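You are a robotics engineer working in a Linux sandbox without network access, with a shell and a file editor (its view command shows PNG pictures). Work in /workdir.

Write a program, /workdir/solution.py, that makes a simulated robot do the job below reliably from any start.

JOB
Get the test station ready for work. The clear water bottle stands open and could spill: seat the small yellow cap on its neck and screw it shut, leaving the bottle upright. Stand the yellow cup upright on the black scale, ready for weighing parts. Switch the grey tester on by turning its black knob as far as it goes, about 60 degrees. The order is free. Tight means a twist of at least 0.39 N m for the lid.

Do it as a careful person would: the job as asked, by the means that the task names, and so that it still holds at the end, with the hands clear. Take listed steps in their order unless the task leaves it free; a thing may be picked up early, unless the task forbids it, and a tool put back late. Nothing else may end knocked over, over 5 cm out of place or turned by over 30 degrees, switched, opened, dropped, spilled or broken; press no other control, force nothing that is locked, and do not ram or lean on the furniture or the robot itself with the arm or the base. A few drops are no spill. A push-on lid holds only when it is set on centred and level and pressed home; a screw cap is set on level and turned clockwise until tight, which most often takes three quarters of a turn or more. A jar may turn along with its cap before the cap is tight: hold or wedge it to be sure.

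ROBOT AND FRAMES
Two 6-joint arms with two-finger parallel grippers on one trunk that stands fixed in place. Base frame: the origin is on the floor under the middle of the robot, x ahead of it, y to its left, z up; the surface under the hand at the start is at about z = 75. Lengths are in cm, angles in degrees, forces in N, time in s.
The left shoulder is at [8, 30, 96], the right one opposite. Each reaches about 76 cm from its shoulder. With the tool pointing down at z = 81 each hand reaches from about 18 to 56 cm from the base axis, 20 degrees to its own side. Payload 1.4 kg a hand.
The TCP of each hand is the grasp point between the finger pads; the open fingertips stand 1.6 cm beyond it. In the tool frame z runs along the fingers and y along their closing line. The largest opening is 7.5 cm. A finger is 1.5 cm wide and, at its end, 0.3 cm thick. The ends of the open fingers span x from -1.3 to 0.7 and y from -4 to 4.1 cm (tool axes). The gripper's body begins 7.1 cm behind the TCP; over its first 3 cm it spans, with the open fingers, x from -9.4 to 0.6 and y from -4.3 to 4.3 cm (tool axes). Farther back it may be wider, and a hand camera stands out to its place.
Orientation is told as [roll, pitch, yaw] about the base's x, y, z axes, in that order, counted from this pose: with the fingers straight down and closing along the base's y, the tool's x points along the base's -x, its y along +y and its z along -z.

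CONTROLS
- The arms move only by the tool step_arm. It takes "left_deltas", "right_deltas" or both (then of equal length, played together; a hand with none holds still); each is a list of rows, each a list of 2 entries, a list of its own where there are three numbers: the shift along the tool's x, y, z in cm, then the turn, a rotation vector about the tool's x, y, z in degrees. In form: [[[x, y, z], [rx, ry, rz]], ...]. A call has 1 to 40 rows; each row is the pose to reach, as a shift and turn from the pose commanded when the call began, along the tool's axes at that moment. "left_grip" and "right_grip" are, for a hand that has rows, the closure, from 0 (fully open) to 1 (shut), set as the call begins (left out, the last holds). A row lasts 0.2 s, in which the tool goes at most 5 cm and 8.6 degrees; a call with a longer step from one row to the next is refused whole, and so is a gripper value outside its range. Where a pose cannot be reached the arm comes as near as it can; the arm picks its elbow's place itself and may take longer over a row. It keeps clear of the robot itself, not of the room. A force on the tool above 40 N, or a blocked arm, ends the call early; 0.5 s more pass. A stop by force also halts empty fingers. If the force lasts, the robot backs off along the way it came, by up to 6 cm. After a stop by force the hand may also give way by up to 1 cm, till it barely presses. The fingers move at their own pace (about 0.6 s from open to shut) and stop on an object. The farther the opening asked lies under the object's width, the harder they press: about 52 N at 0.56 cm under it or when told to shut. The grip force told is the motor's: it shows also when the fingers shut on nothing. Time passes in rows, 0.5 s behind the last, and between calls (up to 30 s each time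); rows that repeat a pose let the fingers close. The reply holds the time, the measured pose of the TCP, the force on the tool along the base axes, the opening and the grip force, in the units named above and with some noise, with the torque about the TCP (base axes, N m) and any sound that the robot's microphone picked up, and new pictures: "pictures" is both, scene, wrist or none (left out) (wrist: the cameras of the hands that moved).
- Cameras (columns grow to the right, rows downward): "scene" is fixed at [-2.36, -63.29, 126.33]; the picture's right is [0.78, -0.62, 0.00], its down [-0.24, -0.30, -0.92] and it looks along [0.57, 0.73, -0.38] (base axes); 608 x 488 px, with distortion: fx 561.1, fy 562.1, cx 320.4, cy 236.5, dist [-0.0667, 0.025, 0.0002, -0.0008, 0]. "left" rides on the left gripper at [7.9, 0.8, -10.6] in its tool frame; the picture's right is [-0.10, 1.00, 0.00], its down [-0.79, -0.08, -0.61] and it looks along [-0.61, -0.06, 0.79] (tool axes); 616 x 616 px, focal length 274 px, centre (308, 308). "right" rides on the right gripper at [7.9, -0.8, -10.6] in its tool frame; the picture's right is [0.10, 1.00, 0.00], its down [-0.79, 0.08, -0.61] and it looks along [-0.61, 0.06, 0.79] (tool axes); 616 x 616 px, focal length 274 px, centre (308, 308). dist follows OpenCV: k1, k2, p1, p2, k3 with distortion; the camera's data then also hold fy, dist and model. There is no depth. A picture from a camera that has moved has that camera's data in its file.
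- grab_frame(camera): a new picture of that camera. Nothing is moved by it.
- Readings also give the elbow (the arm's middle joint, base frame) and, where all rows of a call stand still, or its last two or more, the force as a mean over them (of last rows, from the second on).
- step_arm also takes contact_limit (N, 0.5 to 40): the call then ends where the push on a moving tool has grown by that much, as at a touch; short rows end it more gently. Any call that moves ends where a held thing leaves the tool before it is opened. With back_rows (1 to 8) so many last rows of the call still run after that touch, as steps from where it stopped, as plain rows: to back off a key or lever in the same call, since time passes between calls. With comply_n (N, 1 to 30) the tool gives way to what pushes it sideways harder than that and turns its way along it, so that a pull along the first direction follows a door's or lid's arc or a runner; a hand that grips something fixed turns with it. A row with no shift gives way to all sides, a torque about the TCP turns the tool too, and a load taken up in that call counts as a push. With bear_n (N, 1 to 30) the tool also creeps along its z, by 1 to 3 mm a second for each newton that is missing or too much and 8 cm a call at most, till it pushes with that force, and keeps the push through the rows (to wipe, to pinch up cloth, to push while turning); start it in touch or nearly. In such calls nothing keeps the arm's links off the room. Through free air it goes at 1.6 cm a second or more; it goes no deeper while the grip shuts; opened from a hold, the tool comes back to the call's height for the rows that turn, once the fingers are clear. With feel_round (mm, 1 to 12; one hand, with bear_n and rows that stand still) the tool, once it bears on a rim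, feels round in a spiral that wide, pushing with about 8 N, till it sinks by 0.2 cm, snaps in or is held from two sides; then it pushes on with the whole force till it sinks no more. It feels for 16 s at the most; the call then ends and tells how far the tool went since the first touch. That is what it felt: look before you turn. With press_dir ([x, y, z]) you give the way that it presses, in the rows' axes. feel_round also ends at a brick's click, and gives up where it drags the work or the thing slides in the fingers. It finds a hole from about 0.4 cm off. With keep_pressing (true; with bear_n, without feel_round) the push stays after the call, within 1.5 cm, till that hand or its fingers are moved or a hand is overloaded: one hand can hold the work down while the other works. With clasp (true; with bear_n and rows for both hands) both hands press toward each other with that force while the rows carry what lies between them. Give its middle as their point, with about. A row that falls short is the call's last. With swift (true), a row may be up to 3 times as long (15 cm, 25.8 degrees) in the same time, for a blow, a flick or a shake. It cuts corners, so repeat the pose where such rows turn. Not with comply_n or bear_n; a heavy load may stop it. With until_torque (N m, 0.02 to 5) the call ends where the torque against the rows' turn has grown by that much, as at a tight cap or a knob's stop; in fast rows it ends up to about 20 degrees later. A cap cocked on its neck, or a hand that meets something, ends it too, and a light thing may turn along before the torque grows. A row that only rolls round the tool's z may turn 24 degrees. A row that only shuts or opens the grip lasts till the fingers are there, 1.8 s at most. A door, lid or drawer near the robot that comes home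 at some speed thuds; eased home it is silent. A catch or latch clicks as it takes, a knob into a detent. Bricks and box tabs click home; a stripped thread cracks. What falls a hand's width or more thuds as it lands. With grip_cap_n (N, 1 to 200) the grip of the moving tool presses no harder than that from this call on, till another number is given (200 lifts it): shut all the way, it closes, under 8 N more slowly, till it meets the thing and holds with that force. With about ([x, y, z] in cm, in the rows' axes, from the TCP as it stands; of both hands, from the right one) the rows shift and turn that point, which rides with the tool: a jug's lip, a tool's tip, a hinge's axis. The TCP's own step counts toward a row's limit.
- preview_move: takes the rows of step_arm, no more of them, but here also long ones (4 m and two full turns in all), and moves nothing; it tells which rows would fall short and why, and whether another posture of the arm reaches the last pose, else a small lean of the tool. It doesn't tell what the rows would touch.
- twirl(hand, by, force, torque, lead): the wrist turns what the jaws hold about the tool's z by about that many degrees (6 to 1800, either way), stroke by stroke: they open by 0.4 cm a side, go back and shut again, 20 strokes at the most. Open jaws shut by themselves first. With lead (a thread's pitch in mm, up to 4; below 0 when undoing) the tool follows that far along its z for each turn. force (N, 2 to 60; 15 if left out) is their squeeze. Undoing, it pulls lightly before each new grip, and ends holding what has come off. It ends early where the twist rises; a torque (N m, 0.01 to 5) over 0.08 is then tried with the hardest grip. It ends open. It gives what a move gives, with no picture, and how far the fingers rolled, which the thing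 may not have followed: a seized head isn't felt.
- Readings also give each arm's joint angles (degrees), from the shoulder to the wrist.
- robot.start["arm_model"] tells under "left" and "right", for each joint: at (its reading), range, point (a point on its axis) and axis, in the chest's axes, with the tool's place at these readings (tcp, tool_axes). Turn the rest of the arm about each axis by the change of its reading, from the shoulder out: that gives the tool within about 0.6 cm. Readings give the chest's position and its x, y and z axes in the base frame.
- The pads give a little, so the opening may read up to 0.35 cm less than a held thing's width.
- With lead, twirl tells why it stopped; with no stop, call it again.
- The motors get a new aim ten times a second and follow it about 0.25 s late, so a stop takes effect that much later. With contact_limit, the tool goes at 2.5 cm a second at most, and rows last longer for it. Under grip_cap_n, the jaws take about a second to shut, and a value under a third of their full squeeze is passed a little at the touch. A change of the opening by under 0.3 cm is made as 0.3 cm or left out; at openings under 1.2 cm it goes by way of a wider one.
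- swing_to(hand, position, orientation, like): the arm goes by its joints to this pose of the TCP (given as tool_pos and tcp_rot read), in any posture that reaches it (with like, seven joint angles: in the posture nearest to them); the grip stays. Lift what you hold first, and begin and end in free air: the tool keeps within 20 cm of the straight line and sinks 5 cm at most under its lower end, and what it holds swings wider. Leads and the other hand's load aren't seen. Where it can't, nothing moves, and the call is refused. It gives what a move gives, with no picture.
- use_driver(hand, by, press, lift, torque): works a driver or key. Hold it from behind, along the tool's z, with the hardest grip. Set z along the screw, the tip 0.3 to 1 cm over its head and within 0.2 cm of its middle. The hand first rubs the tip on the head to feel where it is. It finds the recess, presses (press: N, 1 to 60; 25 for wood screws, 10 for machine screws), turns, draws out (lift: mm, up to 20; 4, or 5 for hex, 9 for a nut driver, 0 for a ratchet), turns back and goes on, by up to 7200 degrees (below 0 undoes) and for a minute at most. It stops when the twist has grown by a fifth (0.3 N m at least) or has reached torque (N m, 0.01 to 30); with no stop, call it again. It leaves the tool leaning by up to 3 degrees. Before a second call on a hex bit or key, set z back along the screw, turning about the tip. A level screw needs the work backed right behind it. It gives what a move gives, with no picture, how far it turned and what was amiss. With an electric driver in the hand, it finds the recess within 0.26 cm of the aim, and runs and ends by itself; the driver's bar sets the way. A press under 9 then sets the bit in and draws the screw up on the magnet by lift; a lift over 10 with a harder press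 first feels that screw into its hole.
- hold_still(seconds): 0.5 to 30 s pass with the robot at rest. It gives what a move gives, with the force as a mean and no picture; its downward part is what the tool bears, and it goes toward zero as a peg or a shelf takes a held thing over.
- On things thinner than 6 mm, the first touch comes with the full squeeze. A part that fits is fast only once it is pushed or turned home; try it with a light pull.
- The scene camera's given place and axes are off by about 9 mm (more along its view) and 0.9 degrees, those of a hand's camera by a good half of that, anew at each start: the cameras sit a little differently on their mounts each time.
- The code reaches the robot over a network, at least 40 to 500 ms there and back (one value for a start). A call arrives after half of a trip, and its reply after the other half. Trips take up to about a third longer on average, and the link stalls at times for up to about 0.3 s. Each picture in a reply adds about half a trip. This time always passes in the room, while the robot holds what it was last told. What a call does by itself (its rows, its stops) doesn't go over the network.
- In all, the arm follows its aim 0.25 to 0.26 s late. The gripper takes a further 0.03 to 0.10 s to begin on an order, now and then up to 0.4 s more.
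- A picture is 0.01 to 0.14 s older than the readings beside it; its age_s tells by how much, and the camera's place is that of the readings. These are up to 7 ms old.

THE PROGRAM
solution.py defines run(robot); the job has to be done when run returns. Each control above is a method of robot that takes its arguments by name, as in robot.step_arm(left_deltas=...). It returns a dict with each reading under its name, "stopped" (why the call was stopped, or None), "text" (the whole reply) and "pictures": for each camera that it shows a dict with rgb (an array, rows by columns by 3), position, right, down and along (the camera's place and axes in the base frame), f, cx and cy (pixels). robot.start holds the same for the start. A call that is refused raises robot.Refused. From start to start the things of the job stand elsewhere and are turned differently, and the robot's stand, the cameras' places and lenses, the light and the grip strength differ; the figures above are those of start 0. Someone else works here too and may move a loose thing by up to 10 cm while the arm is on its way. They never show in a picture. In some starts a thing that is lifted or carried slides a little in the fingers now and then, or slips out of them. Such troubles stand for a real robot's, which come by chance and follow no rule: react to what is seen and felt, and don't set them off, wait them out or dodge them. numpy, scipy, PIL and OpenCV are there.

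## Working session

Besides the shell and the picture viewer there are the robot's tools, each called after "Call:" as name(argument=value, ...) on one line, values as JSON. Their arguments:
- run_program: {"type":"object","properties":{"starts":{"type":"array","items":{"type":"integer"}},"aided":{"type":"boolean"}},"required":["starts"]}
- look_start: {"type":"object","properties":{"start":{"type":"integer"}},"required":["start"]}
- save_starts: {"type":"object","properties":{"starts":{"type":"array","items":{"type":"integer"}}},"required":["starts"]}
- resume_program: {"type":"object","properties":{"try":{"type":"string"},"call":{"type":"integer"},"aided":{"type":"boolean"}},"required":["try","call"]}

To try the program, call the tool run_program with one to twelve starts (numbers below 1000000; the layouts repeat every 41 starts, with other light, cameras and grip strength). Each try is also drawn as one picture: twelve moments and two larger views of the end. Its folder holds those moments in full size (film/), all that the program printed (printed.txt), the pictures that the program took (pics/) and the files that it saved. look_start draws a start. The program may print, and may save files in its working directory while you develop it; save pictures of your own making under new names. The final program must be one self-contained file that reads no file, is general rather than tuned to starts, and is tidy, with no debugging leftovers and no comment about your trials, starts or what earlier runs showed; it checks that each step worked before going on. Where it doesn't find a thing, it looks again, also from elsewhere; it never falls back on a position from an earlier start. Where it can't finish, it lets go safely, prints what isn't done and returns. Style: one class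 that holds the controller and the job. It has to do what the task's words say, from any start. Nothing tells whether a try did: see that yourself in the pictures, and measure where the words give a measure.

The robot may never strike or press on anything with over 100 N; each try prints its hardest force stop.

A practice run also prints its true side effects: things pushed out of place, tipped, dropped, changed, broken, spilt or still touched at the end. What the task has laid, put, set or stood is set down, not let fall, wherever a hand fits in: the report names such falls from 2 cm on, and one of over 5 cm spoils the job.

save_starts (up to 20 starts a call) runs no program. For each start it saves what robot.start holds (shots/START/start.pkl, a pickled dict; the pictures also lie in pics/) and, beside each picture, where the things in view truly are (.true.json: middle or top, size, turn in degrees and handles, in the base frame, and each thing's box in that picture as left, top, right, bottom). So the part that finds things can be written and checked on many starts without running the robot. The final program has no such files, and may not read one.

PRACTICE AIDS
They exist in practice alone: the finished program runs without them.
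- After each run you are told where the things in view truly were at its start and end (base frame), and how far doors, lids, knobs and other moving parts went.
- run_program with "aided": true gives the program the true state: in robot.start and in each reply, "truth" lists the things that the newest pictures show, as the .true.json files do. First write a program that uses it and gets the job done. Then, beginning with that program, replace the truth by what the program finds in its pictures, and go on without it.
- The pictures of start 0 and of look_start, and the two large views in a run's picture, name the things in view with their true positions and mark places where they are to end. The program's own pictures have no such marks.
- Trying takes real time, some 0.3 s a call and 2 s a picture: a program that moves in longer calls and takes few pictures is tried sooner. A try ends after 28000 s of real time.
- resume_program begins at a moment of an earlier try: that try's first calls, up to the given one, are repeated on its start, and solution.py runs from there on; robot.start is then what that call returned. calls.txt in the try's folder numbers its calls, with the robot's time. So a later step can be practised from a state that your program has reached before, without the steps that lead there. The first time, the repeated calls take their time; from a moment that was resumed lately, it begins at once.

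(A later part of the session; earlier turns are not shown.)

```bash
cd /workdir && cat src/e_steps.py
```

```text
    # Taking and putting down

    def hand_with(self, name):
        return next((hand for hand in SIDE if self.held[hand] == name), None)

    def best_heading(self, hand, name, grasp, feet, **options):
        """For each foot, the cost and the heading of the best way in to a thing standing there."""
        feet = np.reshape(feet, (-1, 1, 3))
        radial = bearing(feet - arm_base(hand))
        headings = radial + np.arange(-90, 91, 3.0 if name == "cap" else 6.0)
        least = {name: None, "moved " + name: None, "scale": -1.0 if self.held[hand] else 0.3, "bottle": 0.4}
        cost = self.risk(hand, way_in(name, placed(grasp, feet, headings)), least, gap=GRIPS[name][0], **options)
        cost = cost.mean(-1) + ((headings - radial) / 60) ** 2
        return cost.min(1), headings[np.arange(len(feet)), cost.argmin(1)]

    def come_in(self, hand, name, grasp, heading):
        """Brings the open fingers round a thing, looking at it from each stop of the way."""
        self.grip(hand, GRIPS[name][0])
        for k, go in enumerate((self.travel, self.reach)):
            go(hand, way_in(name, placed(grasp, self.foot(name), heading))[k])
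            if name == "bottle":
                # From so low only the label shows, so the hand above keeps an eye on the neck.
                self.look(hand)
                self.sight(OTHER[hand], "neck")
            else:
                self.sight(hand, name)
        self.way_out[hand] = [self.pose(hand)]
        self.reach(hand, placed(grasp, self.foot(name), heading))

    def take(self, hand, name, grasp, heading):
        self.come_in(hand, name, grasp, heading)
        self.grasp[hand], self.held[hand] = grasp_of(self.pose(hand), self.foot(name)), name
        self.squeeze(hand)

    def squeeze(self, hand):
        """Shuts the fingers on the thing to hold; on the neck only once the cap is felt there."""
        name = self.held[hand]
        _, thinnest, widest, force = GRIPS[name]
        for gap in (2.6, 0.0) if name == "neck" else (0.0,):
            self.grip(hand, gap, force)
            if not thinnest < self.gap(hand) < widest:
                if name == "neck":
                    self.cap_seated = False
                    self.forget("cap", self.foot("neck"))
                raise RuntimeError(f"the fingers have missed the {name}")

    def lift(self, hand):
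        self.way_out[hand], self.lifted[hand] = [], True
        self.move(hand, shifted(self.pose(hand), 4.2 * UP), 0.5)
        self.check_grasp(hand)

    def let_go(self, hand):
        name, self.held[hand], self.lifted[hand] = self.held[hand], None, False
        self.grip(hand, GRIPS[name][0])
        self.way_out[hand] = [way_in(name, self.pose(hand))[1]]
        self.withdraw(hand)

    def put_down(self, hand, spots, extra=0.0):
        """Sets the held thing on the best of these spots, each with its extra cost."""
        name = self.held[hand]
        for _ in range(2):
            cost, headings = self.best_heading(hand, name, self.grasp[hand], spots)
            spot, heading = chosen(zip(cost + extra, spots, headings), f"the {name} can't be set down as it is held")
            self.travel(hand, placed(self.grasp[hand], spot + 2.4 * UP, heading), 1.2)
            self.check_grasp(hand)
        down = placed(self.grasp[hand], spot, heading)
        self.reach(hand, shifted(down, 0.8 * UP), within=0.25)
        self.move(hand, shifted(down, -0.8 * UP), 0.2, free=False)
        self.state, self.doubt = self.afresh(name, spot, 0.0, spot[2] - TABLE)
        self.let_go(hand)
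        self.sight(hand, name)

    # The tester

    def push_poses(self, end, angles, higher=0.2):
        """Poses by which the shut fingertips push the knob's upper (1) or lower (-1) end clockwise."""
        corner = 0.7 * abs(facing(angles[..., 0], angles[..., 1], angles[..., 2])[..., None, :, 0])
        points = (PUSH_WAY[:, :3] + corner * [-1, 1, 0]) * [1, end, 1] + (KNOB_HEIGHT + end * 0.95 + higher) * UP
        tips = np.outer(PUSH_WAY[:, 3] + FINGERTIP[2], UP)
        return posed(self.point("tester", points), (angles + [self.heading("tester"), 0, 0])[..., None, :], tips)

    def push_plans(self):
        """The fingers push with their edge, coming from the front, or with their end, coming from the side."""
        around = block(np.arange(-20, 21, 5.0), np.arange(-15, 21, 5.0), np.arange(-20, 21, 10.0))
        for hand, end, (usual, extra) in itertools.product(SIDE, (-1, 1), (((22, 65, 85), 0.0), ((68, 62, -85), 3.0))):
            angles = (around + usual) * [-end, 1, -end]
            cost = self.risk(hand, self.push_poses(end, angles), {"tester": 0.1}, gap=0.0, other=()).mean(-1)
            cost += extra + (norm(around) / 20) ** 2
            yield cost.min(), hand, end, angles[cost.argmin()]

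    def knob_view(self, hand, near):
        """A pose at or close to the given one from which the camera has the knob's face before it."""
        knob = self.point("tester", KNOB_HEIGHT * UP)
        angles = block(np.arange(-50, 51, 10.0) + self.heading("tester"), (45, 55, 65), np.arange(-90, 91, 30.0))
        poses = np.vstack([near] + [posed(knob, angles, (2.0, 0.0, far)) for far in (7.0, 11.0)])
        sight = unit(knob - self.camera(hand, self.solve(hand, poses))["place"]) @ about(2, self.heading("tester"))
        cost = self.risk(hand, poses) + np.sqrt(span(change(near, poses))) + 100 * np.maximum(0.75 - sight[:, 0], 0)
        return poses[cost.argmin()]

    def knob_angle(self, hand):
        """How far the knob's white pointer stands from OFF in the last picture."""
        angles = np.arange(-20.0, 81.0)
        stripe = block((-1.72,), (-0.18, 0.0, 0.18), np.linspace(0.4, 1.05, 6))
        tail = block((-1.72,), (-0.12, 0.0, 0.12), np.linspace(-1.1, 0.1, 6))
        middles = block((0.0,), *[np.linspace(-0.24, 0.24, 9)] * 2) + KNOB_HEIGHT * UP
        points = np.vstack([stripe, tail]) @ flip(about(0, angles - 30)) + middles[:, None, None]
        pixels = project(self.view[hand], self.point("tester", points))
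        level = sample(self.view[hand]["grey"], pixels).reshape(len(middles), len(angles), 6, 6).mean(-1)
        score = level[..., 1] - level[..., [0, 2]].min(-1) / 2 - level[..., 3:].mean(-1) / 2
        score = (score * in_sight(self.view[hand], pixels).all(-1)).max(0)
        return angles[score.argmax()] if score.max() > 15 else np.nan

    def knob_is_on(self, hand, near):
        """The knob is seen at its stop, or nearly there after its detent has clicked."""
        self.travel(hand, self.knob_view(hand, near))
        self.sight(hand, "tester")
        return self.knob_angle(hand) > (48 if self.clicks else 56)

    def push_knob(self, hand, end, angles, higher, force):
        for k, go in enumerate((self.travel, self.reach)):
            go(hand, self.push_poses(end, angles, higher)[k])
            self.look(hand)
        clear, _, start, touch, done, back = self.push_poses(end, angles, higher)
        self.way_out[hand] = [clear, back]
        self.reach(hand, start)
        self.move(hand, touch, 0.3, free=False)
        self.press(hand, np.linspace(touch, done, 12), force * unit((done - touch)[:3]), rise=12)
        self.withdraw(hand)

    def switch_on(self):
        self.find("bottle", "tester")
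        hand, end, angles = chosen(self.push_plans(), "no arm reaches the knob")
        self.park(OTHER[hand])
        self.grip(hand, 0.0, 20.0)
        pushes = list(PUSHES)
        while not self.knob_is_on(hand, self.push_poses(end, angles)[0]):
            if not pushes:
                raise RuntimeError("the knob does not go to its stop")
            self.push_knob(hand, end, angles, *pushes.pop(0))

    # The cup

    def cup_on_pan(self):
        return norm(self.foot("cup") - self.point("scale", PAN_MIDDLE)) < 4.3 and self.foot("cup")[2] > TABLE + 1

    def pan_spots(self, hand):
        """Places on the pan from its middle toward the arm, with what each costs."""
        middle, short = self.point("scale", PAN_MIDDLE), np.arange(0, 3.6, 0.5)
        return middle + np.outer(short, unit((arm_base(hand) - middle) * [1, 1, 0])), 2.0 * short

    def cup_plans(self):
        for hand, side, pitch in itertools.product(SIDE, (-1, 1), (25, 35, 45, 55, 62, 68, 74)):
            grasp, (spots, extra) = rim_grasp(side, pitch), self.pan_spots(hand)
            cost, heading = self.best_heading(hand, "cup", grasp, np.vstack([self.foot("cup"), spots]), other=())
            yield cost[0] + min(cost[1:] + extra) + ((pitch - 35) / 25) ** 2, hand, grasp, heading[0]

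    def weigh_cup(self):
        self.find("bottle", "scale", "cup")
        hand = self.hand_with("cup")
        if not hand:
            if self.cup_on_pan():
                return
            hand, grasp, heading = chosen(self.cup_plans(), "no arm can take the cup to the scale")
            self.park(OTHER[hand])
            self.take(hand, "cup", grasp, heading)
            self.lift(hand)
        self.put_down(hand, *self.pan_spots(hand))
        if not self.cup_on_pan():
            raise RuntimeError("the cup does not stand on the pan")

    def confirm_cup(self):
        if not self.hand_with("cup"):
            self.search("cup")
        self.weigh_cup()

    # The bottle

    def holds(self, hand):
        """Costs and headings, the best first, at which a hand can hold the bottle."""
        turns = np.arange(-72, 73, 6.0)
        headings = bearing(self.foot("bottle") - arm_base(hand)) + turns
        poses = way_in("bottle", placed(BOTTLE_GRASP, self.foot("bottle"), headings))
        least = {"bottle": None, "moved bottle": None, "cap": None}
        cost = self.risk(hand, poses, least, gap=MAX_GAP, other=()).mean(-1) + (turns / 40) ** 2
        return [(cost[k], headings[k]) for k in np.argsort(cost) if np.isfinite(cost[k])]

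    def twist_plans(self, hand, pitch):
        """Headings for the hand that holds the bottle, and the first and last one of this hand's strokes."""
        headings = bearing(self.foot("bottle") - arm_base(hand)) + np.arange(100, -101, -5.0)
        poses = way_in("neck", placed(neck_grasp(pitch), self.foot("bottle"), headings))
        for extra, hold in self.holds(OTHER[hand])[:7:2]:
            other = self.solve(OTHER[hand], placed(BOTTLE_GRASP, self.foot("bottle"), hold)), MAX_GAP
            least = {"bottle": None, "moved bottle": None, "cap": None}
            cost = self.risk(hand, poses, least, gap=GRIPS["neck"][0], other=other).mean(-1)
            cost += extra + ((pitch - 42) / 8) ** 2
            yield min((cost[i:i + n].mean() + (15 - n) ** 2 / 8, hand, pitch, hold, headings[i], headings[i + n - 1])
                      for n in range(7, 15) for i in range(len(headings) - n))

    def cap_plans(self):
        """Where the bottle stands close to the cap, the hand may lean away from it."""
        for hand, pitch in itertools.product(SIDE, CAP_PITCHES):
            twist = min(self.twist_plans(hand, pitch), default=[np.inf])[0]
            for lean in (0, -5, 5, -10, 10):
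                grasp = leaned(shifted(cap_grasp(pitch), 0.035 * abs(lean) * UP), [lean, 0, 0])
                cost, heading = self.best_heading(hand, "cap", grasp, self.foot("cap"), other=())
                yield cost[0] + twist + (lean / 3) ** 2, hand, grasp, heading[0]

    def fetch_cap(self):
        self.find("cap")
        hand, grasp, heading = chosen(self.cap_plans(), "no arm can take the cap to the bottle")
        self.park(OTHER[hand])
        self.take(hand, "cap", grasp, heading)
        closing = axes_of(self.grasp[hand])[:, 1]
        self.grasp[hand] = leaned(self.grasp[hand], np.degrees(np.cross(closing, unit(closing * [1, 1, 0]))))
        self.lift(hand)

    def on_neck(self, hand, heading, lift=0.0):
        """The poses with these headings in which the hand holds the cap that far above its seat."""
        height = CAP_SEATED * (self.held[hand] == "cap") + lift
        return placed(self.grasp[hand], self.foot("neck") + height * UP, heading)

    def neck_gap(self, hand):
        return cap_gap(self.frame(hand, self.photograph(hand)), self.foot("neck"))

    def check_seat(self, hand):
        self.cap_seated = bool(self.neck_gap(hand) < SEATED_GAP)
        self.lifted[hand] = not self.cap_seated
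        return self.cap_seated

    def seat_cap(self, hand, first, last):
        """Lowers the cap on the neck, slides it on the rim till it is seen to sink on, and starts the thread."""
        self.way_out[hand] = [self.on_neck(hand, first, 4.0)]
        for lift in (4.0, 1.8, 1.8):
            self.reach(hand, self.on_neck(hand, first, lift))
            self.sight(hand, "neck")
            self.check_grasp(hand, anew=False)
        self.reach(hand, self.on_neck(hand, first, 1.0), 0.3, 0.12)
        rim = self.on_neck(hand, first, 0.4)
        self.move(hand, rim, 0.25, free=False)
        for radius in (0.0, 0.45, 0.8, 1.2):
            t = np.linspace(0, 1, int(8 + 24 * radius))
            circle = radius * np.minimum(5 * np.minimum(t, 1 - t), 1)[:, None] * about(2, first + 600 * t)[..., 0]
            self.press(hand, shifted(rim, circle), -3.0 * UP, rise=4)
            if self.check_seat(hand):
                self.stroke(hand, first, last, until_torque=0.45)
                if self.check_seat(hand):
                    return
                self.stroke(hand, self.pose(hand)[3], first)
        raise RuntimeError("the cap does not sink on the neck")

    def stroke(self, hand, first, last, **options):
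        """Turns the cap between two headings, bearing down on it lightly."""
        headings = np.linspace(first, last, int(abs(last - first) / 5) + 2)
        return self.press(hand, self.on_neck(hand, headings), -2.0 * UP, rise=1, **options)

    def twist(self, hand):
        """The twist between cap and bottle, as both arms feel it."""
        return (self.now[hand + "_torque"][2] - self.now[OTHER[hand] + "_torque"][2]) / 2

    def turn_cap(self, hand, first, last):
        """Makes one stroke, in small steps once the cap resists, and tells whether the twist got well over what is asked."""
        if not self.stroke(hand, first, last, until_torque=0.35) and self.twist(hand) < 0.3:
            return False
        twists = []
        for heading in np.arange(self.pose(hand)[3], last - 4, -3.0)[:12]:
            self.stroke(hand, heading, heading - 3)
            twists.append(self.twist(hand))
            if twists[-1] > TIGHT or len(twists) > 3 and np.mean(twists[-4:]) > TIGHT - 0.16:
                self.move(hand, self.on_neck(hand, self.pose(hand)[3] + 1, -0.2), free=False)
                return True
        return False

    def tighten(self, hand, pitch, first, last):
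        """Takes a deep hold of the cap and turns it, again and again, till it is both felt and seen to be home."""
        self.held[hand], self.grasp[hand] = "neck", neck_grasp(pitch)
        for _ in range(12):
            self.grip(hand, GRIPS["neck"][0])
            self.follow(hand, self.on_neck(hand, np.linspace(self.pose(hand)[3], first, 11)))
            self.doubt[SLOT["neck"][:2], SLOT["neck"][:2]] += 0.3 ** 2
            self.study(hand, self.photograph(hand), ["neck"])
            self.reach(hand, self.on_neck(hand, first), within=0.3)
            self.squeeze(hand)
            if self.turn_cap(hand, first, last) and self.neck_gap(hand) < HOME_GAP:
                return
        raise RuntimeError("the cap does not get tight")

    def close_bottle(self):
        self.find("bottle")
        if not self.cap_seated and not self.hand_with("cap"):
            self.fetch_cap()
        hand = self.hand_with("cap")
        choices = [(hand, self.grasp[hand][4])] if hand else itertools.product(SIDE, CAP_PITCHES)
        plans = (plan for choice in choices for plan in self.twist_plans(*choice))
        hand, pitch, hold, first, last = chosen(plans, "the bottle is not within reach of both arms")
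        self.park(OTHER[hand])
        self.travel(hand, way_in("neck", placed(neck_grasp(pitch), self.foot("bottle"), first))[0])
        self.known["neck"] = self.known["bottle"]
        self.sight(hand, "neck")
        self.take(OTHER[hand], "bottle", BOTTLE_GRASP, hold)
        self.state, self.doubt = self.afresh("neck", self.foot("bottle"), 0.0, 0.0)
        if self.cap_seated:
            self.come_in(hand, "neck", neck_grasp(pitch), first)
        else:
            self.seat_cap(hand, first, last)
        self.tighten(hand, pitch, first, last)
        self.let_go(hand)
        self.let_go(OTHER[hand])
        self.sight(hand, "neck")

    # The whole job

    def free_hands(self, keep=None):
        """Takes the hands out of tight places and sets down or lets go of all but the thing to keep."""
        for hand in sorted(SIDE, key=lambda h: self.held[h] == "bottle"):
            if self.held[hand] and not self.lifted[hand]:
                self.let_go(hand)
            self.withdraw(hand)
        for hand, name in self.held.items():
            if name:
                self.check_grasp(hand)
                if name != keep:
                    self.put_down(hand, self.foot(name)[None])

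    def attempt(self, step, *arguments):
        try:
            step(*arguments)
        except (RuntimeError, self.robot.Refused) as trouble:
            print(f"Trouble: {trouble}.")
            return False
        return True

    def achieve(self, name, step):
        """Tries a step a few times, each time with nothing in the hands but the step's own thing."""
        return any(self.attempt(self.free_hands, name) and self.attempt(step) for _ in range(4))

    def work(self):
        self.attempt(self.survey)
        for name in THINGS:
            self.attempt(self.find, name)
        steps = (("tester", self.switch_on), ("cup", self.weigh_cup), ("cap", self.close_bottle))
        done = {name: self.achieve(name, step) for name, step in steps}
        done.update((name, self.achieve(name, step)) for name, step in steps[::2] if not done[name])
        done["cup"] = self.achieve("cup", self.confirm_cup)
        self.attempt(self.free_hands)
        for hand in SIDE:
            self.attempt(self.park, hand)
        lacks = {"tester": "the tester is not on", "cup": "the cup is not on the scale", "cap": "the bottle is not shut"}
        lacks = [lack for name, lack in lacks.items() if not done[name]]
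        print("Not done: " + "; ".join(lacks) + "." if lacks else "The test station is ready.")


def run(robot):
    Job(robot).work()
```

```bash
cd /workdir && cat dev/hooks.py && cat dev/brief.sh && cat dev/sim.py && ls; ls runs 2>/dev/null | tail -5
```

```text
# ---- development hooks ----
import pickle as _pk, time as _tm, traceback as _tb
np.set_printoptions(precision=2, suppress=True, linewidth=250)
_LOG = []
_NAMES = {'cap': 'lid', 'cup': 'plastic cup', 'bottle': 'water bottle', 'neck': 'water bottle', 'tester': 'tester power knob', 'scale': 'bench scale'}
_N = [0]
def say(*a):
    with open('log.txt', 'a') as f: print(' '.join(str(x) for x in a).replace('  ', ' ').replace('[ ', '['), file=f)
def _truth(J, n):
    for t in J.now.get('truth') or []:
        if t['name'] == _NAMES[n]: return t
def _wrap(name, after=None, before=None):
    f = getattr(Job, name)
    def g(self, *a, **k):
        if before: before(self, a, k)
        t = _tm.process_time()
        try: r = f(self, *a, **k)
        except RuntimeError as e:
            if not getattr(e, 'told', 0): say('!!', name, e); e.told = 1
            raise
        if after: after(self, a, k, r, _tm.process_time() - t)
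        return r
    g.__name__ = name; setattr(Job, name, g)
def _cmd(J, a, k, r, t):
    h = a[0]; n = J.now
    if 'pictures' in k: _events(J)
    _LOG.append(dict(n=_N[0], hand=h, now={x: v for x, v in n.items() if x != 'pictures'}, pics={c: p['rgb'] for c, p in (n.get('pictures') or {}).items()}, aim=dict(J.aim), state=J.state.copy(), doubt=J.doubt.copy(), held=dict(J.held), grasp=dict(J.grasp), mount=dict(J.mount), known=dict(J.known)))
    extra = [l for l in n["text"].split("\n") if l and not l.startswith(("head pan", "stops so far", 'left_', 'right_', 'chest', 'time_s', 'left joints', 'right joints', 'pict', 'truth'))]
    if extra: say('   TEXT', _N[0], extra)
    if h + '_grip' in k: say(_N[0], f"{n['time_s']:.0f}s grip", h[0], round((1 - k[h + '_grip']) * 7.5, 1), '->', n[h + '_finger_gap'], n[h + '_gripper_force'])
def _fol(J, a, k, r, t):
    h = a[0]; n = J.now; p = J.pose(h); a = (h, [pose_of(*J.tool(h, a[1][-1])[:2])], len(a[1]))
    say(_N[0], f"{n['time_s']:.0f}s go", h[0], p.round(1), 'miss', change(a[1][-1], p)[:3], change(a[1][-1], p)[3:].round(1), 'F', np.round(n[h + '_ft_force']).astype(int), 'Tz', n[h + '_torque'][2], n[OTHER[h] + '_torque'][2], 'gap', n[h + '_finger_gap'], r or '', *[l for l in n['text'].split('\n') if l.startswith('heard')])
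_FUSE = []
def _fuse(J, a, k, r, t): _FUSE.append(f"{a[1]}:{a[2]['support'].min():.1f}:{r[0]:.0f}")
def _study(J, a, k, r, t):
    out = []
    for n in r:
        tr = _truth(J, n)
        out.append(n + (str((J.foot(n) - tr.get('pivot', tr['centre']))[:2]) if tr else str(J.foot(n)[:2].round(1))))
    say(_N[0], '  look', a[0][0], *out, '|', *_FUSE); _FUSE.clear()
    for n in ('cap', 'cup', 'bottle', 'tester'):
        tr = _truth(J, n)
        if tr and (n in J.held.values() or n == 'cap' and J.cap_seated or n == 'tester' and tr['now']) and n in _WATCH: say('      true', n, tr.get('centre'), tr.get('yaw'), tr.get('tilt'), tr.get('now', ''))
_WATCH = ('cap', 'cup', 'bottle')
_wrap('command', _cmd); _wrap('drive', _fol); _wrap('fuse', _fuse); _wrap('study', _study)
for _n in dir(Job):
    if _n in ('neck_gap', 'knob_angle', 'route', 'turn_cap') or _n.startswith(('judge', 'measure')):
        _wrap(_n, lambda J, a, k, r, t, _n=_n: say(_N[0], '  ' + _n, f'{t:.1f}s', len(r) if _n == 'route' else r, (_truth(J, 'tester') or {}).get('now', '') if _n == 'knob_angle' else ''))
    if _n in ('switch_on', 'weigh_cup', 'close_bottle', 'search', 'take', 'put_down', 'let_go', 'push_knob', 'fetch_cap', 'tighten', 'seat_cap', 'right_cup', 'turn_cap_over'):
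        _wrap(_n, None, lambda J, a, k, _n=_n: say('==', _n, *[x for x in a[:4] if np.ndim(x) < 2]))
def _chk(J, a, k, r, t):
    h = a[0]
    if not isinstance(r, dict): return say(_N[0], '  grasp', r)
    g = J.grasp[h]; n = J.held[h]; c = np.array([0, 0, {'cap': .65, 'cup': 5, 'bottle': 10.6}[n]]); tr = _truth(J, n); tcp, ax, _ = J.tool(h)
    say(_N[0], '  grasp', n, 'sup', r['support'], r['shown'], 'centre', r['foot'] + r['axes'] @ c, 'was', (c - g[:3]) @ axes_of(g), 'true', (np.array(tr['centre']) - tcp) @ ax if tr else '', 'turn', rotvec(r['axes'] @ axes_of(g)).round(1))
_wrap('check_grasp', _chk)
_chosen = chosen
def chosen(plans, c):
    plans = list(plans); say('  plan', c[:30], round(min([p[0] for p in plans] + [np.inf]), 1), end := ''); r = _chosen(plans, c); say('      ', *[np.round(x, 1) if not isinstance(x, str) else x for x in r]); return r
_LAST = {}
def _events(J):
    for t in J.now.get('truth') or []:
        n = {'lid': 'cap', 'plastic cup': 'cup', 'water bottle': 'bottle'}.get(t['name'])
        if n:
            c = np.array(t['centre'])
            if n in _LAST and n not in J.held.values() and not _LAST[n][2] and norm(c - _LAST[n][0]) > 0.8: say('EVENT', n, 'moved', _LAST[n][0], '->', c, 'tilt', t.get('tilt'), 'calls', _LAST[n][1], _N[0])
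            _LAST[n] = c, _N[0], n in J.held.values()
    for n in J.held.values():
        if n in _LAST: _LAST[n] = _LAST[n][:2] + (True,)
class _Robot:
    def __init__(s, r): s.r = r; s.start = r.start; s.Refused = r.Refused
    def __getattr__(s, n):
        def f(**k):
            _N[0] += 1
            return getattr(s.r, n)(**k)
        return f
_run = run
def run(robot):
    _LOG.append(dict(n=0, now={x: v for x, v in robot.start.items() if x != 'pictures'}, pics={c: p['rgb'] for c, p in robot.start['pictures'].items()}))
    try: _run(_Robot(robot))
    except Exception: say(_tb.format_exc()); print(_tb.format_exc()[-600:])
    finally:
        say('cpu', round(_tm.process_time()), 'calls', _N[0])
        for l in _LOG: l['pics'] = {c: cv2.imencode('.png', p)[1] for c, p in l['pics'].items()} if False else {c: None for c in l['pics']}
        _pk.dump(_LOG, open('log.pkl', 'wb'))
#!/bin/sh
# brief.sh run from to : compact log
awk -v a=$2 -v b=$3 '{if ($1+0>0) n=$1+0} n>=a && n<=b' runs/$1/log.txt | grep -v "head pan\|  route\| look .* |$" | sed 's/ |.*//; s/miss \(\[[^]]*\]\) \[[^]]*\]/\1/; s/  */ /g' | cut -c1-${4:-170}
import sys,pickle,time,types,traceback
exec(open('/workdir/dev/prog.py').read())
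np.set_printoptions(precision=1,suppress=True,linewidth=220)
L=pickle.load(open('/workdir/dev/layouts.pkl','rb'))
L[4].setdefault('lid',L[1]['lid'])
def world(k):
    D=L[k];t=D['tester power knob']
    W={n:np.r_[D[m]['centre'][:2],75.,0] for n,m in(('cap','lid'),('cup','plastic cup'),('bottle','water bottle'))}
    W['tester']=np.r_[t['pivot'][:2],75.,bearing(np.array(t['axis']))];W['scale']=np.r_[np.array(D['bench scale pan']['top'])-about(2,W['tester'][3])@PAN_MIDDLE,W['tester'][3]]
    return W
# clutter in the tester's frame, from all layouts
CL={}
for k,D in L.items():
    w=world(k)['tester']
    for n,t in D.items():
        if 'size' in t and 'centre' in t and len(t['size'])==3 and n not in('lid','plastic cup','water bottle','bench scale') and t['size'][2]>.5:
            c=(np.array(t['centre'])-w[:3])@about(2,w[3]);CL.setdefault((n,round(c[0]/4),round(c[1]/4)),(c,t['yaw']-w[3],np.array(t['size'])))
class Fake:
    Refused=ValueError
    def __init__(s,k):
        d=pickle.load(open(f'/workdir/shots/{k}/start.pkl','rb'));s.start=d;s.now={x:v for x,v in d.items() if x!='pictures'};s.calls=0;s.rows=0;s.pics=0;s.near={};s.turn=0;s.W=world(k)
    def step_arm(s,**k):
        h='left' if 'left_deltas' in k else 'right';J=s.J;rows=np.array(k[h+'_deltas']);p,R,_=forward(h,J.aim[h]);s.calls+=1;s.rows+=len(rows);s.pics+='pictures' in k
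        assert len(rows)<=40 and norm(np.diff(np.vstack([[0,0,0],rows[:,0]]),axis=0)).max()<5
        P=p+rows[:,0]@R.T;A=R@rotation(rows[:,1]);Q=inverse(h,P,A);q=J.joints(h);out=[]
        for a in Q: q=np.clip(q,a-dead_band(a),a+dead_band(a));out.append(q)
        c,r=J.body(h,np.array(out),J.gap(h));w=s.W['tester'];loc=(c-w[:3])@about(2,w[3])
        for (n,_,_),(cc,yaw,sz) in CL.items():
            d=(box_distance(loc,cc,yaw,-sz/2,sz/2)-r).min();s.near[n]=min(s.near.get(n,99),d)
        if J.held[h] not in('bottle','cap','neck') and not getattr(J,'taking',0) and 'bottle' not in J.held.values(): s.near['BOTTLE']=min(s.near.get('BOTTLE',99),(post_distance(c,s.W['bottle'][:3],3.25,21.3)-r).min())
        p,R,_=forward(h,q);n=s.now=dict(s.now);n[h+'_tool_pos']=p;n[h+'_tcp_rot']=Rotation.from_matrix(R@TOOL_DOWN).as_euler('xyz',degrees=True);n['stopped']=None
        n['pictures']={h:{'rgb':None}}
        if h+'_grip' in k: n[h+'_finger_gap']=max(7.5*(1-k[h+'_grip']),{'neck':3.04,'cap':3.04,'cup':.5,'bottle':6.}.get(J.held[h],0))
        if 'until_torque' in k: s.turn+=abs(rotvec(R@A[0].T)[2])
        n[h+'_torque']=[0,0,2. if s.turn>280 else .1]
        if J.held[h] in('cup','bottle') and h+'_grip' not in k:
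            g=J.grasp[h];s.W[J.held[h]][:3]=p-about(2,pose_of(p,R)[3])@g[:3]
        return n
class Sim(Job):
    def survey(s):
        for n,w in s.robot.W.items(): s.state[SLOT[n]]=w;s.known[n]=20
        for h in SIDE:
            q=s.solve(h,PARKED*MIRROR[h]);s.aim[h]=q;p,R,_=forward(h,q);n=s.robot.now;n[h+'_tool_pos']=p;n[h+'_tcp_rot']=Rotation.from_matrix(R@TOOL_DOWN).as_euler('xyz',degrees=True)
        s.now=s.robot.now;s.said=[]
    def study(s,h,rgb,names): return set(names)
    def sight(s,h,n): s.look(h)
    def check_grasp(s,h,anew=True): anew and s.photograph(h)
    knob=0
    def knob_angle(s,h): return s.knob
    def neck_gap(s,h): s.photograph(h);return .2
    def push_knob(s,h,e,a,*l): s.said.append(f'K{h[0]}{e}{a.astype(int)}');s.knob=60;Job.push_knob(s,h,e,a,*l)
    def let_go(s,h):
        s.taking=1;Job.let_go(s,h);s.taking=0
        if 'reach' in s.__dict__: del s.reach
    def take(s,h,n,g,hd,*a):
        s.said.append(f'{n}:{h[0]} p{g[4]:.0f} r{g[5]:.0f} h{hd:.0f}'+(f' s{np.sign(g[1]):.0f}' if n=='cup' else ''));
        if n=='bottle':
            f=s.reach
            def g2(*x,**y): s.taking=1;return f(*x,**y)
            s.reach=g2
        return Job.take(s,h,n,g,hd,*a)
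    def stroke(s,h,a,b,*x,**k):
        if not any(t.startswith('tw') for t in s.said): s.said.append(f'tw {a:.0f}..{b:.0f}')
        return Job.stroke(s,h,a,b,*x,**k)
_chosen=chosen;COST=[]
def chosen(p,c):
    p=list(p);COST.append(round(min([x[0] for x in p]+[999])));return _chosen(p,c)
def sim(k,mod=None):
    COST.clear()
    r=Fake(k)
    if mod: mod(r.W)
    J=r.J=Sim(r);t=time.time();b0=r.W['bottle'][:3].copy()
    try: J.work()
    except Exception as e: J.said.append('EXC '+traceback.format_exc()[-300:])
    print(k,COST,' '.join(J.said),f'off {norm(J.foot("cup")-J.point("scale",PAN_MIDDLE)):.1f} | c{r.calls} r{r.rows} p{r.pics} {time.time()-t:.0f}s',' '.join(f'{n[:9]}={d:.1f}' for n,d in r.near.items() if d<(3 if n=='BOTTLE' else 1.5)),flush=True)
_print=print
def print(*a,**k):
    if 'ready' not in str(a[0]): _print(*a,**k)
if __name__=='__main__':
    for k in (map(int,sys.argv[1:]) if sys.argv[1:] else range(41)): sim(k)
build.sh
dev
pics
runs
shots
solution.py
src
start0
031_start272
031_start276
031_start279
031_start280
032_start272
```

```bash
cd /workdir && awk '{if ($1+0>0) n=$1+0} n>=112 && n<=130' runs/031_start272/log.txt | cut -c1-220; echo; grep -n "!!" -B6 runs/031_start279/log.txt | cut -c1-200 | head -70
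```

```text
112 225s grip r 0.0 -> 6.02 39.6
== seat_cap left 17.72303521877721 -47.276964781222794
113 226s go l [58.3 22.9 102.2 15.6 47.1 -2.1] miss [0.24 -0.24 0.81] [-2.1 -0.4 -2.1] F [6 -1 2] Tz -0.04 0.03 gap 3.04 
114 228s go l [58.  23.2 101.2 16.9 44.7 -0.2] miss [-0.08 0.01 -0.28] [0.4 -1.2 0.9] F [-6 1 -2] Tz 0.02 0.03 gap 3.04 
115 229s go l [58.2 22.9 101.7 16.9 45.3 -0.4] miss [0.12 -0.2  0.32] [-0.9 -0.2 -0.7] F [0 0 0] Tz -0.03 0.01 gap 3.04 
116 230s go l [58.  23. 101.4 18.2 44.6  1. ] miss [-0.05 -0.13 -0.07] [0.2 -0.5 0.7] F [-1 1 -1] Tz -0.04 -0.04 gap 3.04 
117  look l neck[0.07 -0.07] | neck:1.0:16 neck:1.0:16
   true cap [58.0, 23.1, 100.4] -157.0 2 
   true bottle [58.6, 23.4, 85.7] 80.0 0 
117  grasp cap sup [0.92] [0.6] centre [1.13 0.23 0.08] was [0.47 0.18 1.29] true [0.75 0.09 0.82] turn [-0.6 1.9 0. ]
118 233s go l [58.3 22.9 99.9 16.8 48.6 -1.1] miss [0.17 -0.06 0.68] [-0.9 -0. -0.7] F [8 -2 3] Tz -0.02 -0.02 gap 3.04 
119 234s go l [57.8 23. 99. 16.2 46.4 -1.4] miss [-0.21 0.06 -0.31] [-0.7 -1.2 -0.4] F [-6 0 -1] Tz 0.06 0.04 gap 3.04 
120 235s go l [58. 22.9 99.1 16.9 47. -1. ] miss [-0.08 -0.04 -0.18] [-0.1 -0.6 -0.1] F [-5 2 -1] Tz 0.0 0.03 gap 3.04 
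121 236s go l [58.1 22.8 99.3 17.3 47.7 -0.6] miss [0.05 -0.12 0.1 ] [-0.3 0.1 -0.2] F [-5 3 -2] Tz -0.06 0.0 gap 3.04 
122  look l | neck:1.0:33 neck:1.0:33 neck:1.0:33 neck:1.0:33
   true cap [58.3, 23.0, 98.2] -157.0 1 
   true bottle [58.6, 23.4, 85.7] 80.0 0 
!! seat_cap the neck is not where it was
123 239s go l [58.7 23.2 102.4 17.2 48.7 -0.7] miss [0.67 0.1 0.93] [-0.5 1.2 -0.7] F [-5 1 -2] Tz 0.05 -0.02 gap 3.04 
== let_go right
124 240s grip r 7.5 -> 7.49 0.1
125 243s go r [52.8 17.3 86.4 45. 85.1 0.1] miss [-0.04 -0.02 -0.34] [0. -0.3 -0. ] F [3 5 -3] Tz 0.03 0.03 gap 7.49 
126  look l tester[0.29 -0.02] | tester:0.0:4 tester:0.0:6
   true cap [58.9, 23.1, 101.3] -157.0 2 
126  grasp cap sup [0.8] [0.62] centre [0.55 0.07 1.04] was [0.42 0.08 1.27] true [0.76 -0.08 0.84] turn [-1.4 -1.4 1.1]
== close_bottle
== search bottle
126  route 0.9s 3 
127 248s go r [49.7 13.3 92.7 51.2 68.5 5.7] miss [0.13 0.04 -0.05] [0.2 0.3 0.3] F [-2 -1 -5] Tz -0.07 0.04 gap 7.49 
128 250s go r [39.2 10.6 101.9 36.6 57.7  4.4] miss [0.27 -0.12 -0.19] [0.2 0. 0.2] F [2 1 -1] Tz 0.1 0.05 gap 7.49 
129 252s go r [42.1 10. 103.6 13.7 44.5 -0.3] miss [0.07 0.03 -0.41] [-0.3 -0.5 -0.3] F [-7 -12 -7] Tz 0.06 0.0 gap 7.49 
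130  look r bottle[0.29 -0.24] tester[0.28 -0.03] | tester:0.9:5 tester:0.9:8 bottle:0.8:14
   true cap [58.9, 23.2, 101.3] -157.0 2 
 plan the bottle is not within reach 3.7 
    left 48.7 45.2 -2.4 -67.4
130  route 0.1s 1 

53-38 96s go l [30.  38. 104.  14.8 25.4 -0.3] miss [-0.04 0.04 0.01] [-0.2 0.4 -0.3] F [0 -2 -3] Tz 0.06 0.0 gap 0.0 
54-== take right cup [0.08 -3.48 9.98 0.  68.08 5.07] 52.04641661032531
55-39 98s grip r 4.5 -> 4.5 0.0
56-39  route 0.3s 1 
57-40 103s go r [49.7 -16.1 92.8 52.1 67.8  5.2] miss [0.  -0.04 -0.16] [0. -0.2 0.1] F [-5 -1 0] Tz -0.06 0.06 gap 4.5 
58-41  look r scale[0.02 -0.22] cap[45.2 14. ] | cap:1.0:4 cap:1.0:5 scale:0.8:5 scale:0.8:6
59:!! take the cup is not where it was
--
66-    right [0.1 -3.5 10.  0. 68.1 5.1] 52.0
67-== take right cup [0.08 -3.48 9.98 0.  68.08 5.07] 52.02768397100989
68-44 111s grip r 4.5 -> 4.5 0.1
69-44  route 0.2s 1 
70-45 115s go r [49.6 -16.1 92.8 52.3 67.8  5.5] miss [-0.05 -0.  -0.18] [0.2 -0.3 0.4] F [0 -1 4] Tz 0.01 0.04 gap 4.5 
71-46  look r scale[0.03 -0.25] cap[45.2 14. ] | cap:1.0:5 cap:1.0:6 scale:0.8:4 scale:0.8:5
72:!! take the cup is not where it was
--
79-    right [0.1 -3.5 10.  0. 68.1 5.1] 52.0
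80-== take right cup [0.08 -3.48 9.98 0.  68.08 5.07] 52.023546285153074
81-49 123s grip r 4.5 -> 4.5 0.1
82-49  route 0.2s 1 
83-50 126s go r [49.6 -16.1 92.8 52.  68.  5.3] miss [-0.13 -0.06 -0.13] [-0. -0.1 0.3] F [0 0 3] Tz -0.09 0.06 gap 4.5 
84-51  look r cap[45.2 14. ] | cap:1.0:5 cap:1.0:5 scale:0.8:22 scale:0.8:29 scale:0.8:22 scale:0.8:30
85:!! take the cup is not where it was
--
92-    right [0.1 -3.5 10.  0. 68.1 5.1] 52.0
93-== take right cup [0.08 -3.48 9.98 0.  68.08 5.07] 52.019550483801815
94-54 134s grip r 4.5 -> 4.5 0.1
95-54  route 0.2s 1 
96-55 138s go r [49.6 -16.1 92.8 51.9 67.8  5.1] miss [-0.13 -0.06 -0.16] [-0.1 -0.2 0. ] F [0 1 3] Tz -0.03 0.05 gap 4.5 
97-56  look r scale[0.02 -0.27] cap[45.2 14. ] | cap:1.0:4 cap:1.0:5 scale:0.8:22 scale:0.8:30 scale:0.9:6 scale:0.9:6
98:!! take the cup is not where it was
99-== close_bottle
100-== fetch_cap
101- plan no arm can take the cap to the 4.9 
102-    right [-0.7 0.  1.8 0. 42.  0. ] 30.3
103-== take right cap [-0.65 0.  1.78 0.  42.  0. ] 30.324580704271717
104-57 141s grip r 4.7 -> 4.81 0.0
105:!! route the right arm finds no clear way
--
245-== take right cup [0.08 -3.48 9.98 0.  68.08 5.07] 51.953559167762876
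246-144 304s grip r 4.5 -> 4.47 0.0
247-144  route 0.2s 1 
248-145 307s go r [49.6 -16.2 92.8 52.1 67.6  5.3] miss [-0.16 -0.08 -0.14] [0.1 -0.4 0.2] F [1 0 2] Tz 0.0 -0.02 gap 4.47 
249-146  look r scale[0.05 -0.27] | scale:0.8:3 scale:0.8:5
250-   true cap [34.8, -12.4, 96.0] 60.0 0 
251:!! take the cup is not where it was
--
260-== take right cup [0.08 -3.48 9.98 0.  68.08 5.07] 51.97448088168495
261-149 315s grip r 4.5 -> 4.47 0.1
262-149  route 0.1s 1 
263-150 318s go r [49.5 -16.1 92.7 52.  67.4  5.6] miss [-0.21 -0.04 -0.25] [-0. -0.7 0.5] F [-2 0 2] Tz -0.07 -0.02 gap 4.47 
264-151  look r | scale:0.8:12 scale:0.8:24 scale:0.8:12 scale:0.8:24
265-   true cap [34.8, -12.4, 96.0] 60.0 0 
266:!! take the cup is not where it was
--
275-== take right cup [0.08 -3.48 9.98 0.  68.08 5.07] 51.99183578376184
276-154 326s grip r 4.5 -> 4.47 0.0
277-154  route 0.1s 1 
278-155 329s go r [49.5 -16.2 92.8 52.2 67.4  5.3] miss [-0.2 -0.08 -0.18] [0.2 -0.6 0.2] F [1 1 2] Tz -0.02 0.01 gap 4.47 
279-156  look r | scale:0.8:11 scale:0.8:21 scale:0.8:11 scale:0.8:21
280-   true cap [34.8, -12.4, 96.0] 60.0 0 
281:!! take the cup is not where it was
--
290-== take right cup [0.08 -3.48 9.98 0.  68.08 5.07] 51.97909612426342
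291-159 336s grip r 4.5 -> 4.47 0.0
292-159  route 0.1s 1 
293-160 340s go r [49.5 -16.1 92.8 51.7 67.8  5.4] miss [-0.16 -0.04 -0.18] [-0.3 -0.3 0.3] F [0 -1 2] Tz -0.04 0.0 gap 4.47 
294-161  look r | scale:0.8:12 scale:0.8:24 scale:0.8:12 scale:0.8:24
295-   true cap [34.8, -12.4, 96.0] 60.0 0 
296:!! take the cup is not where it was
```

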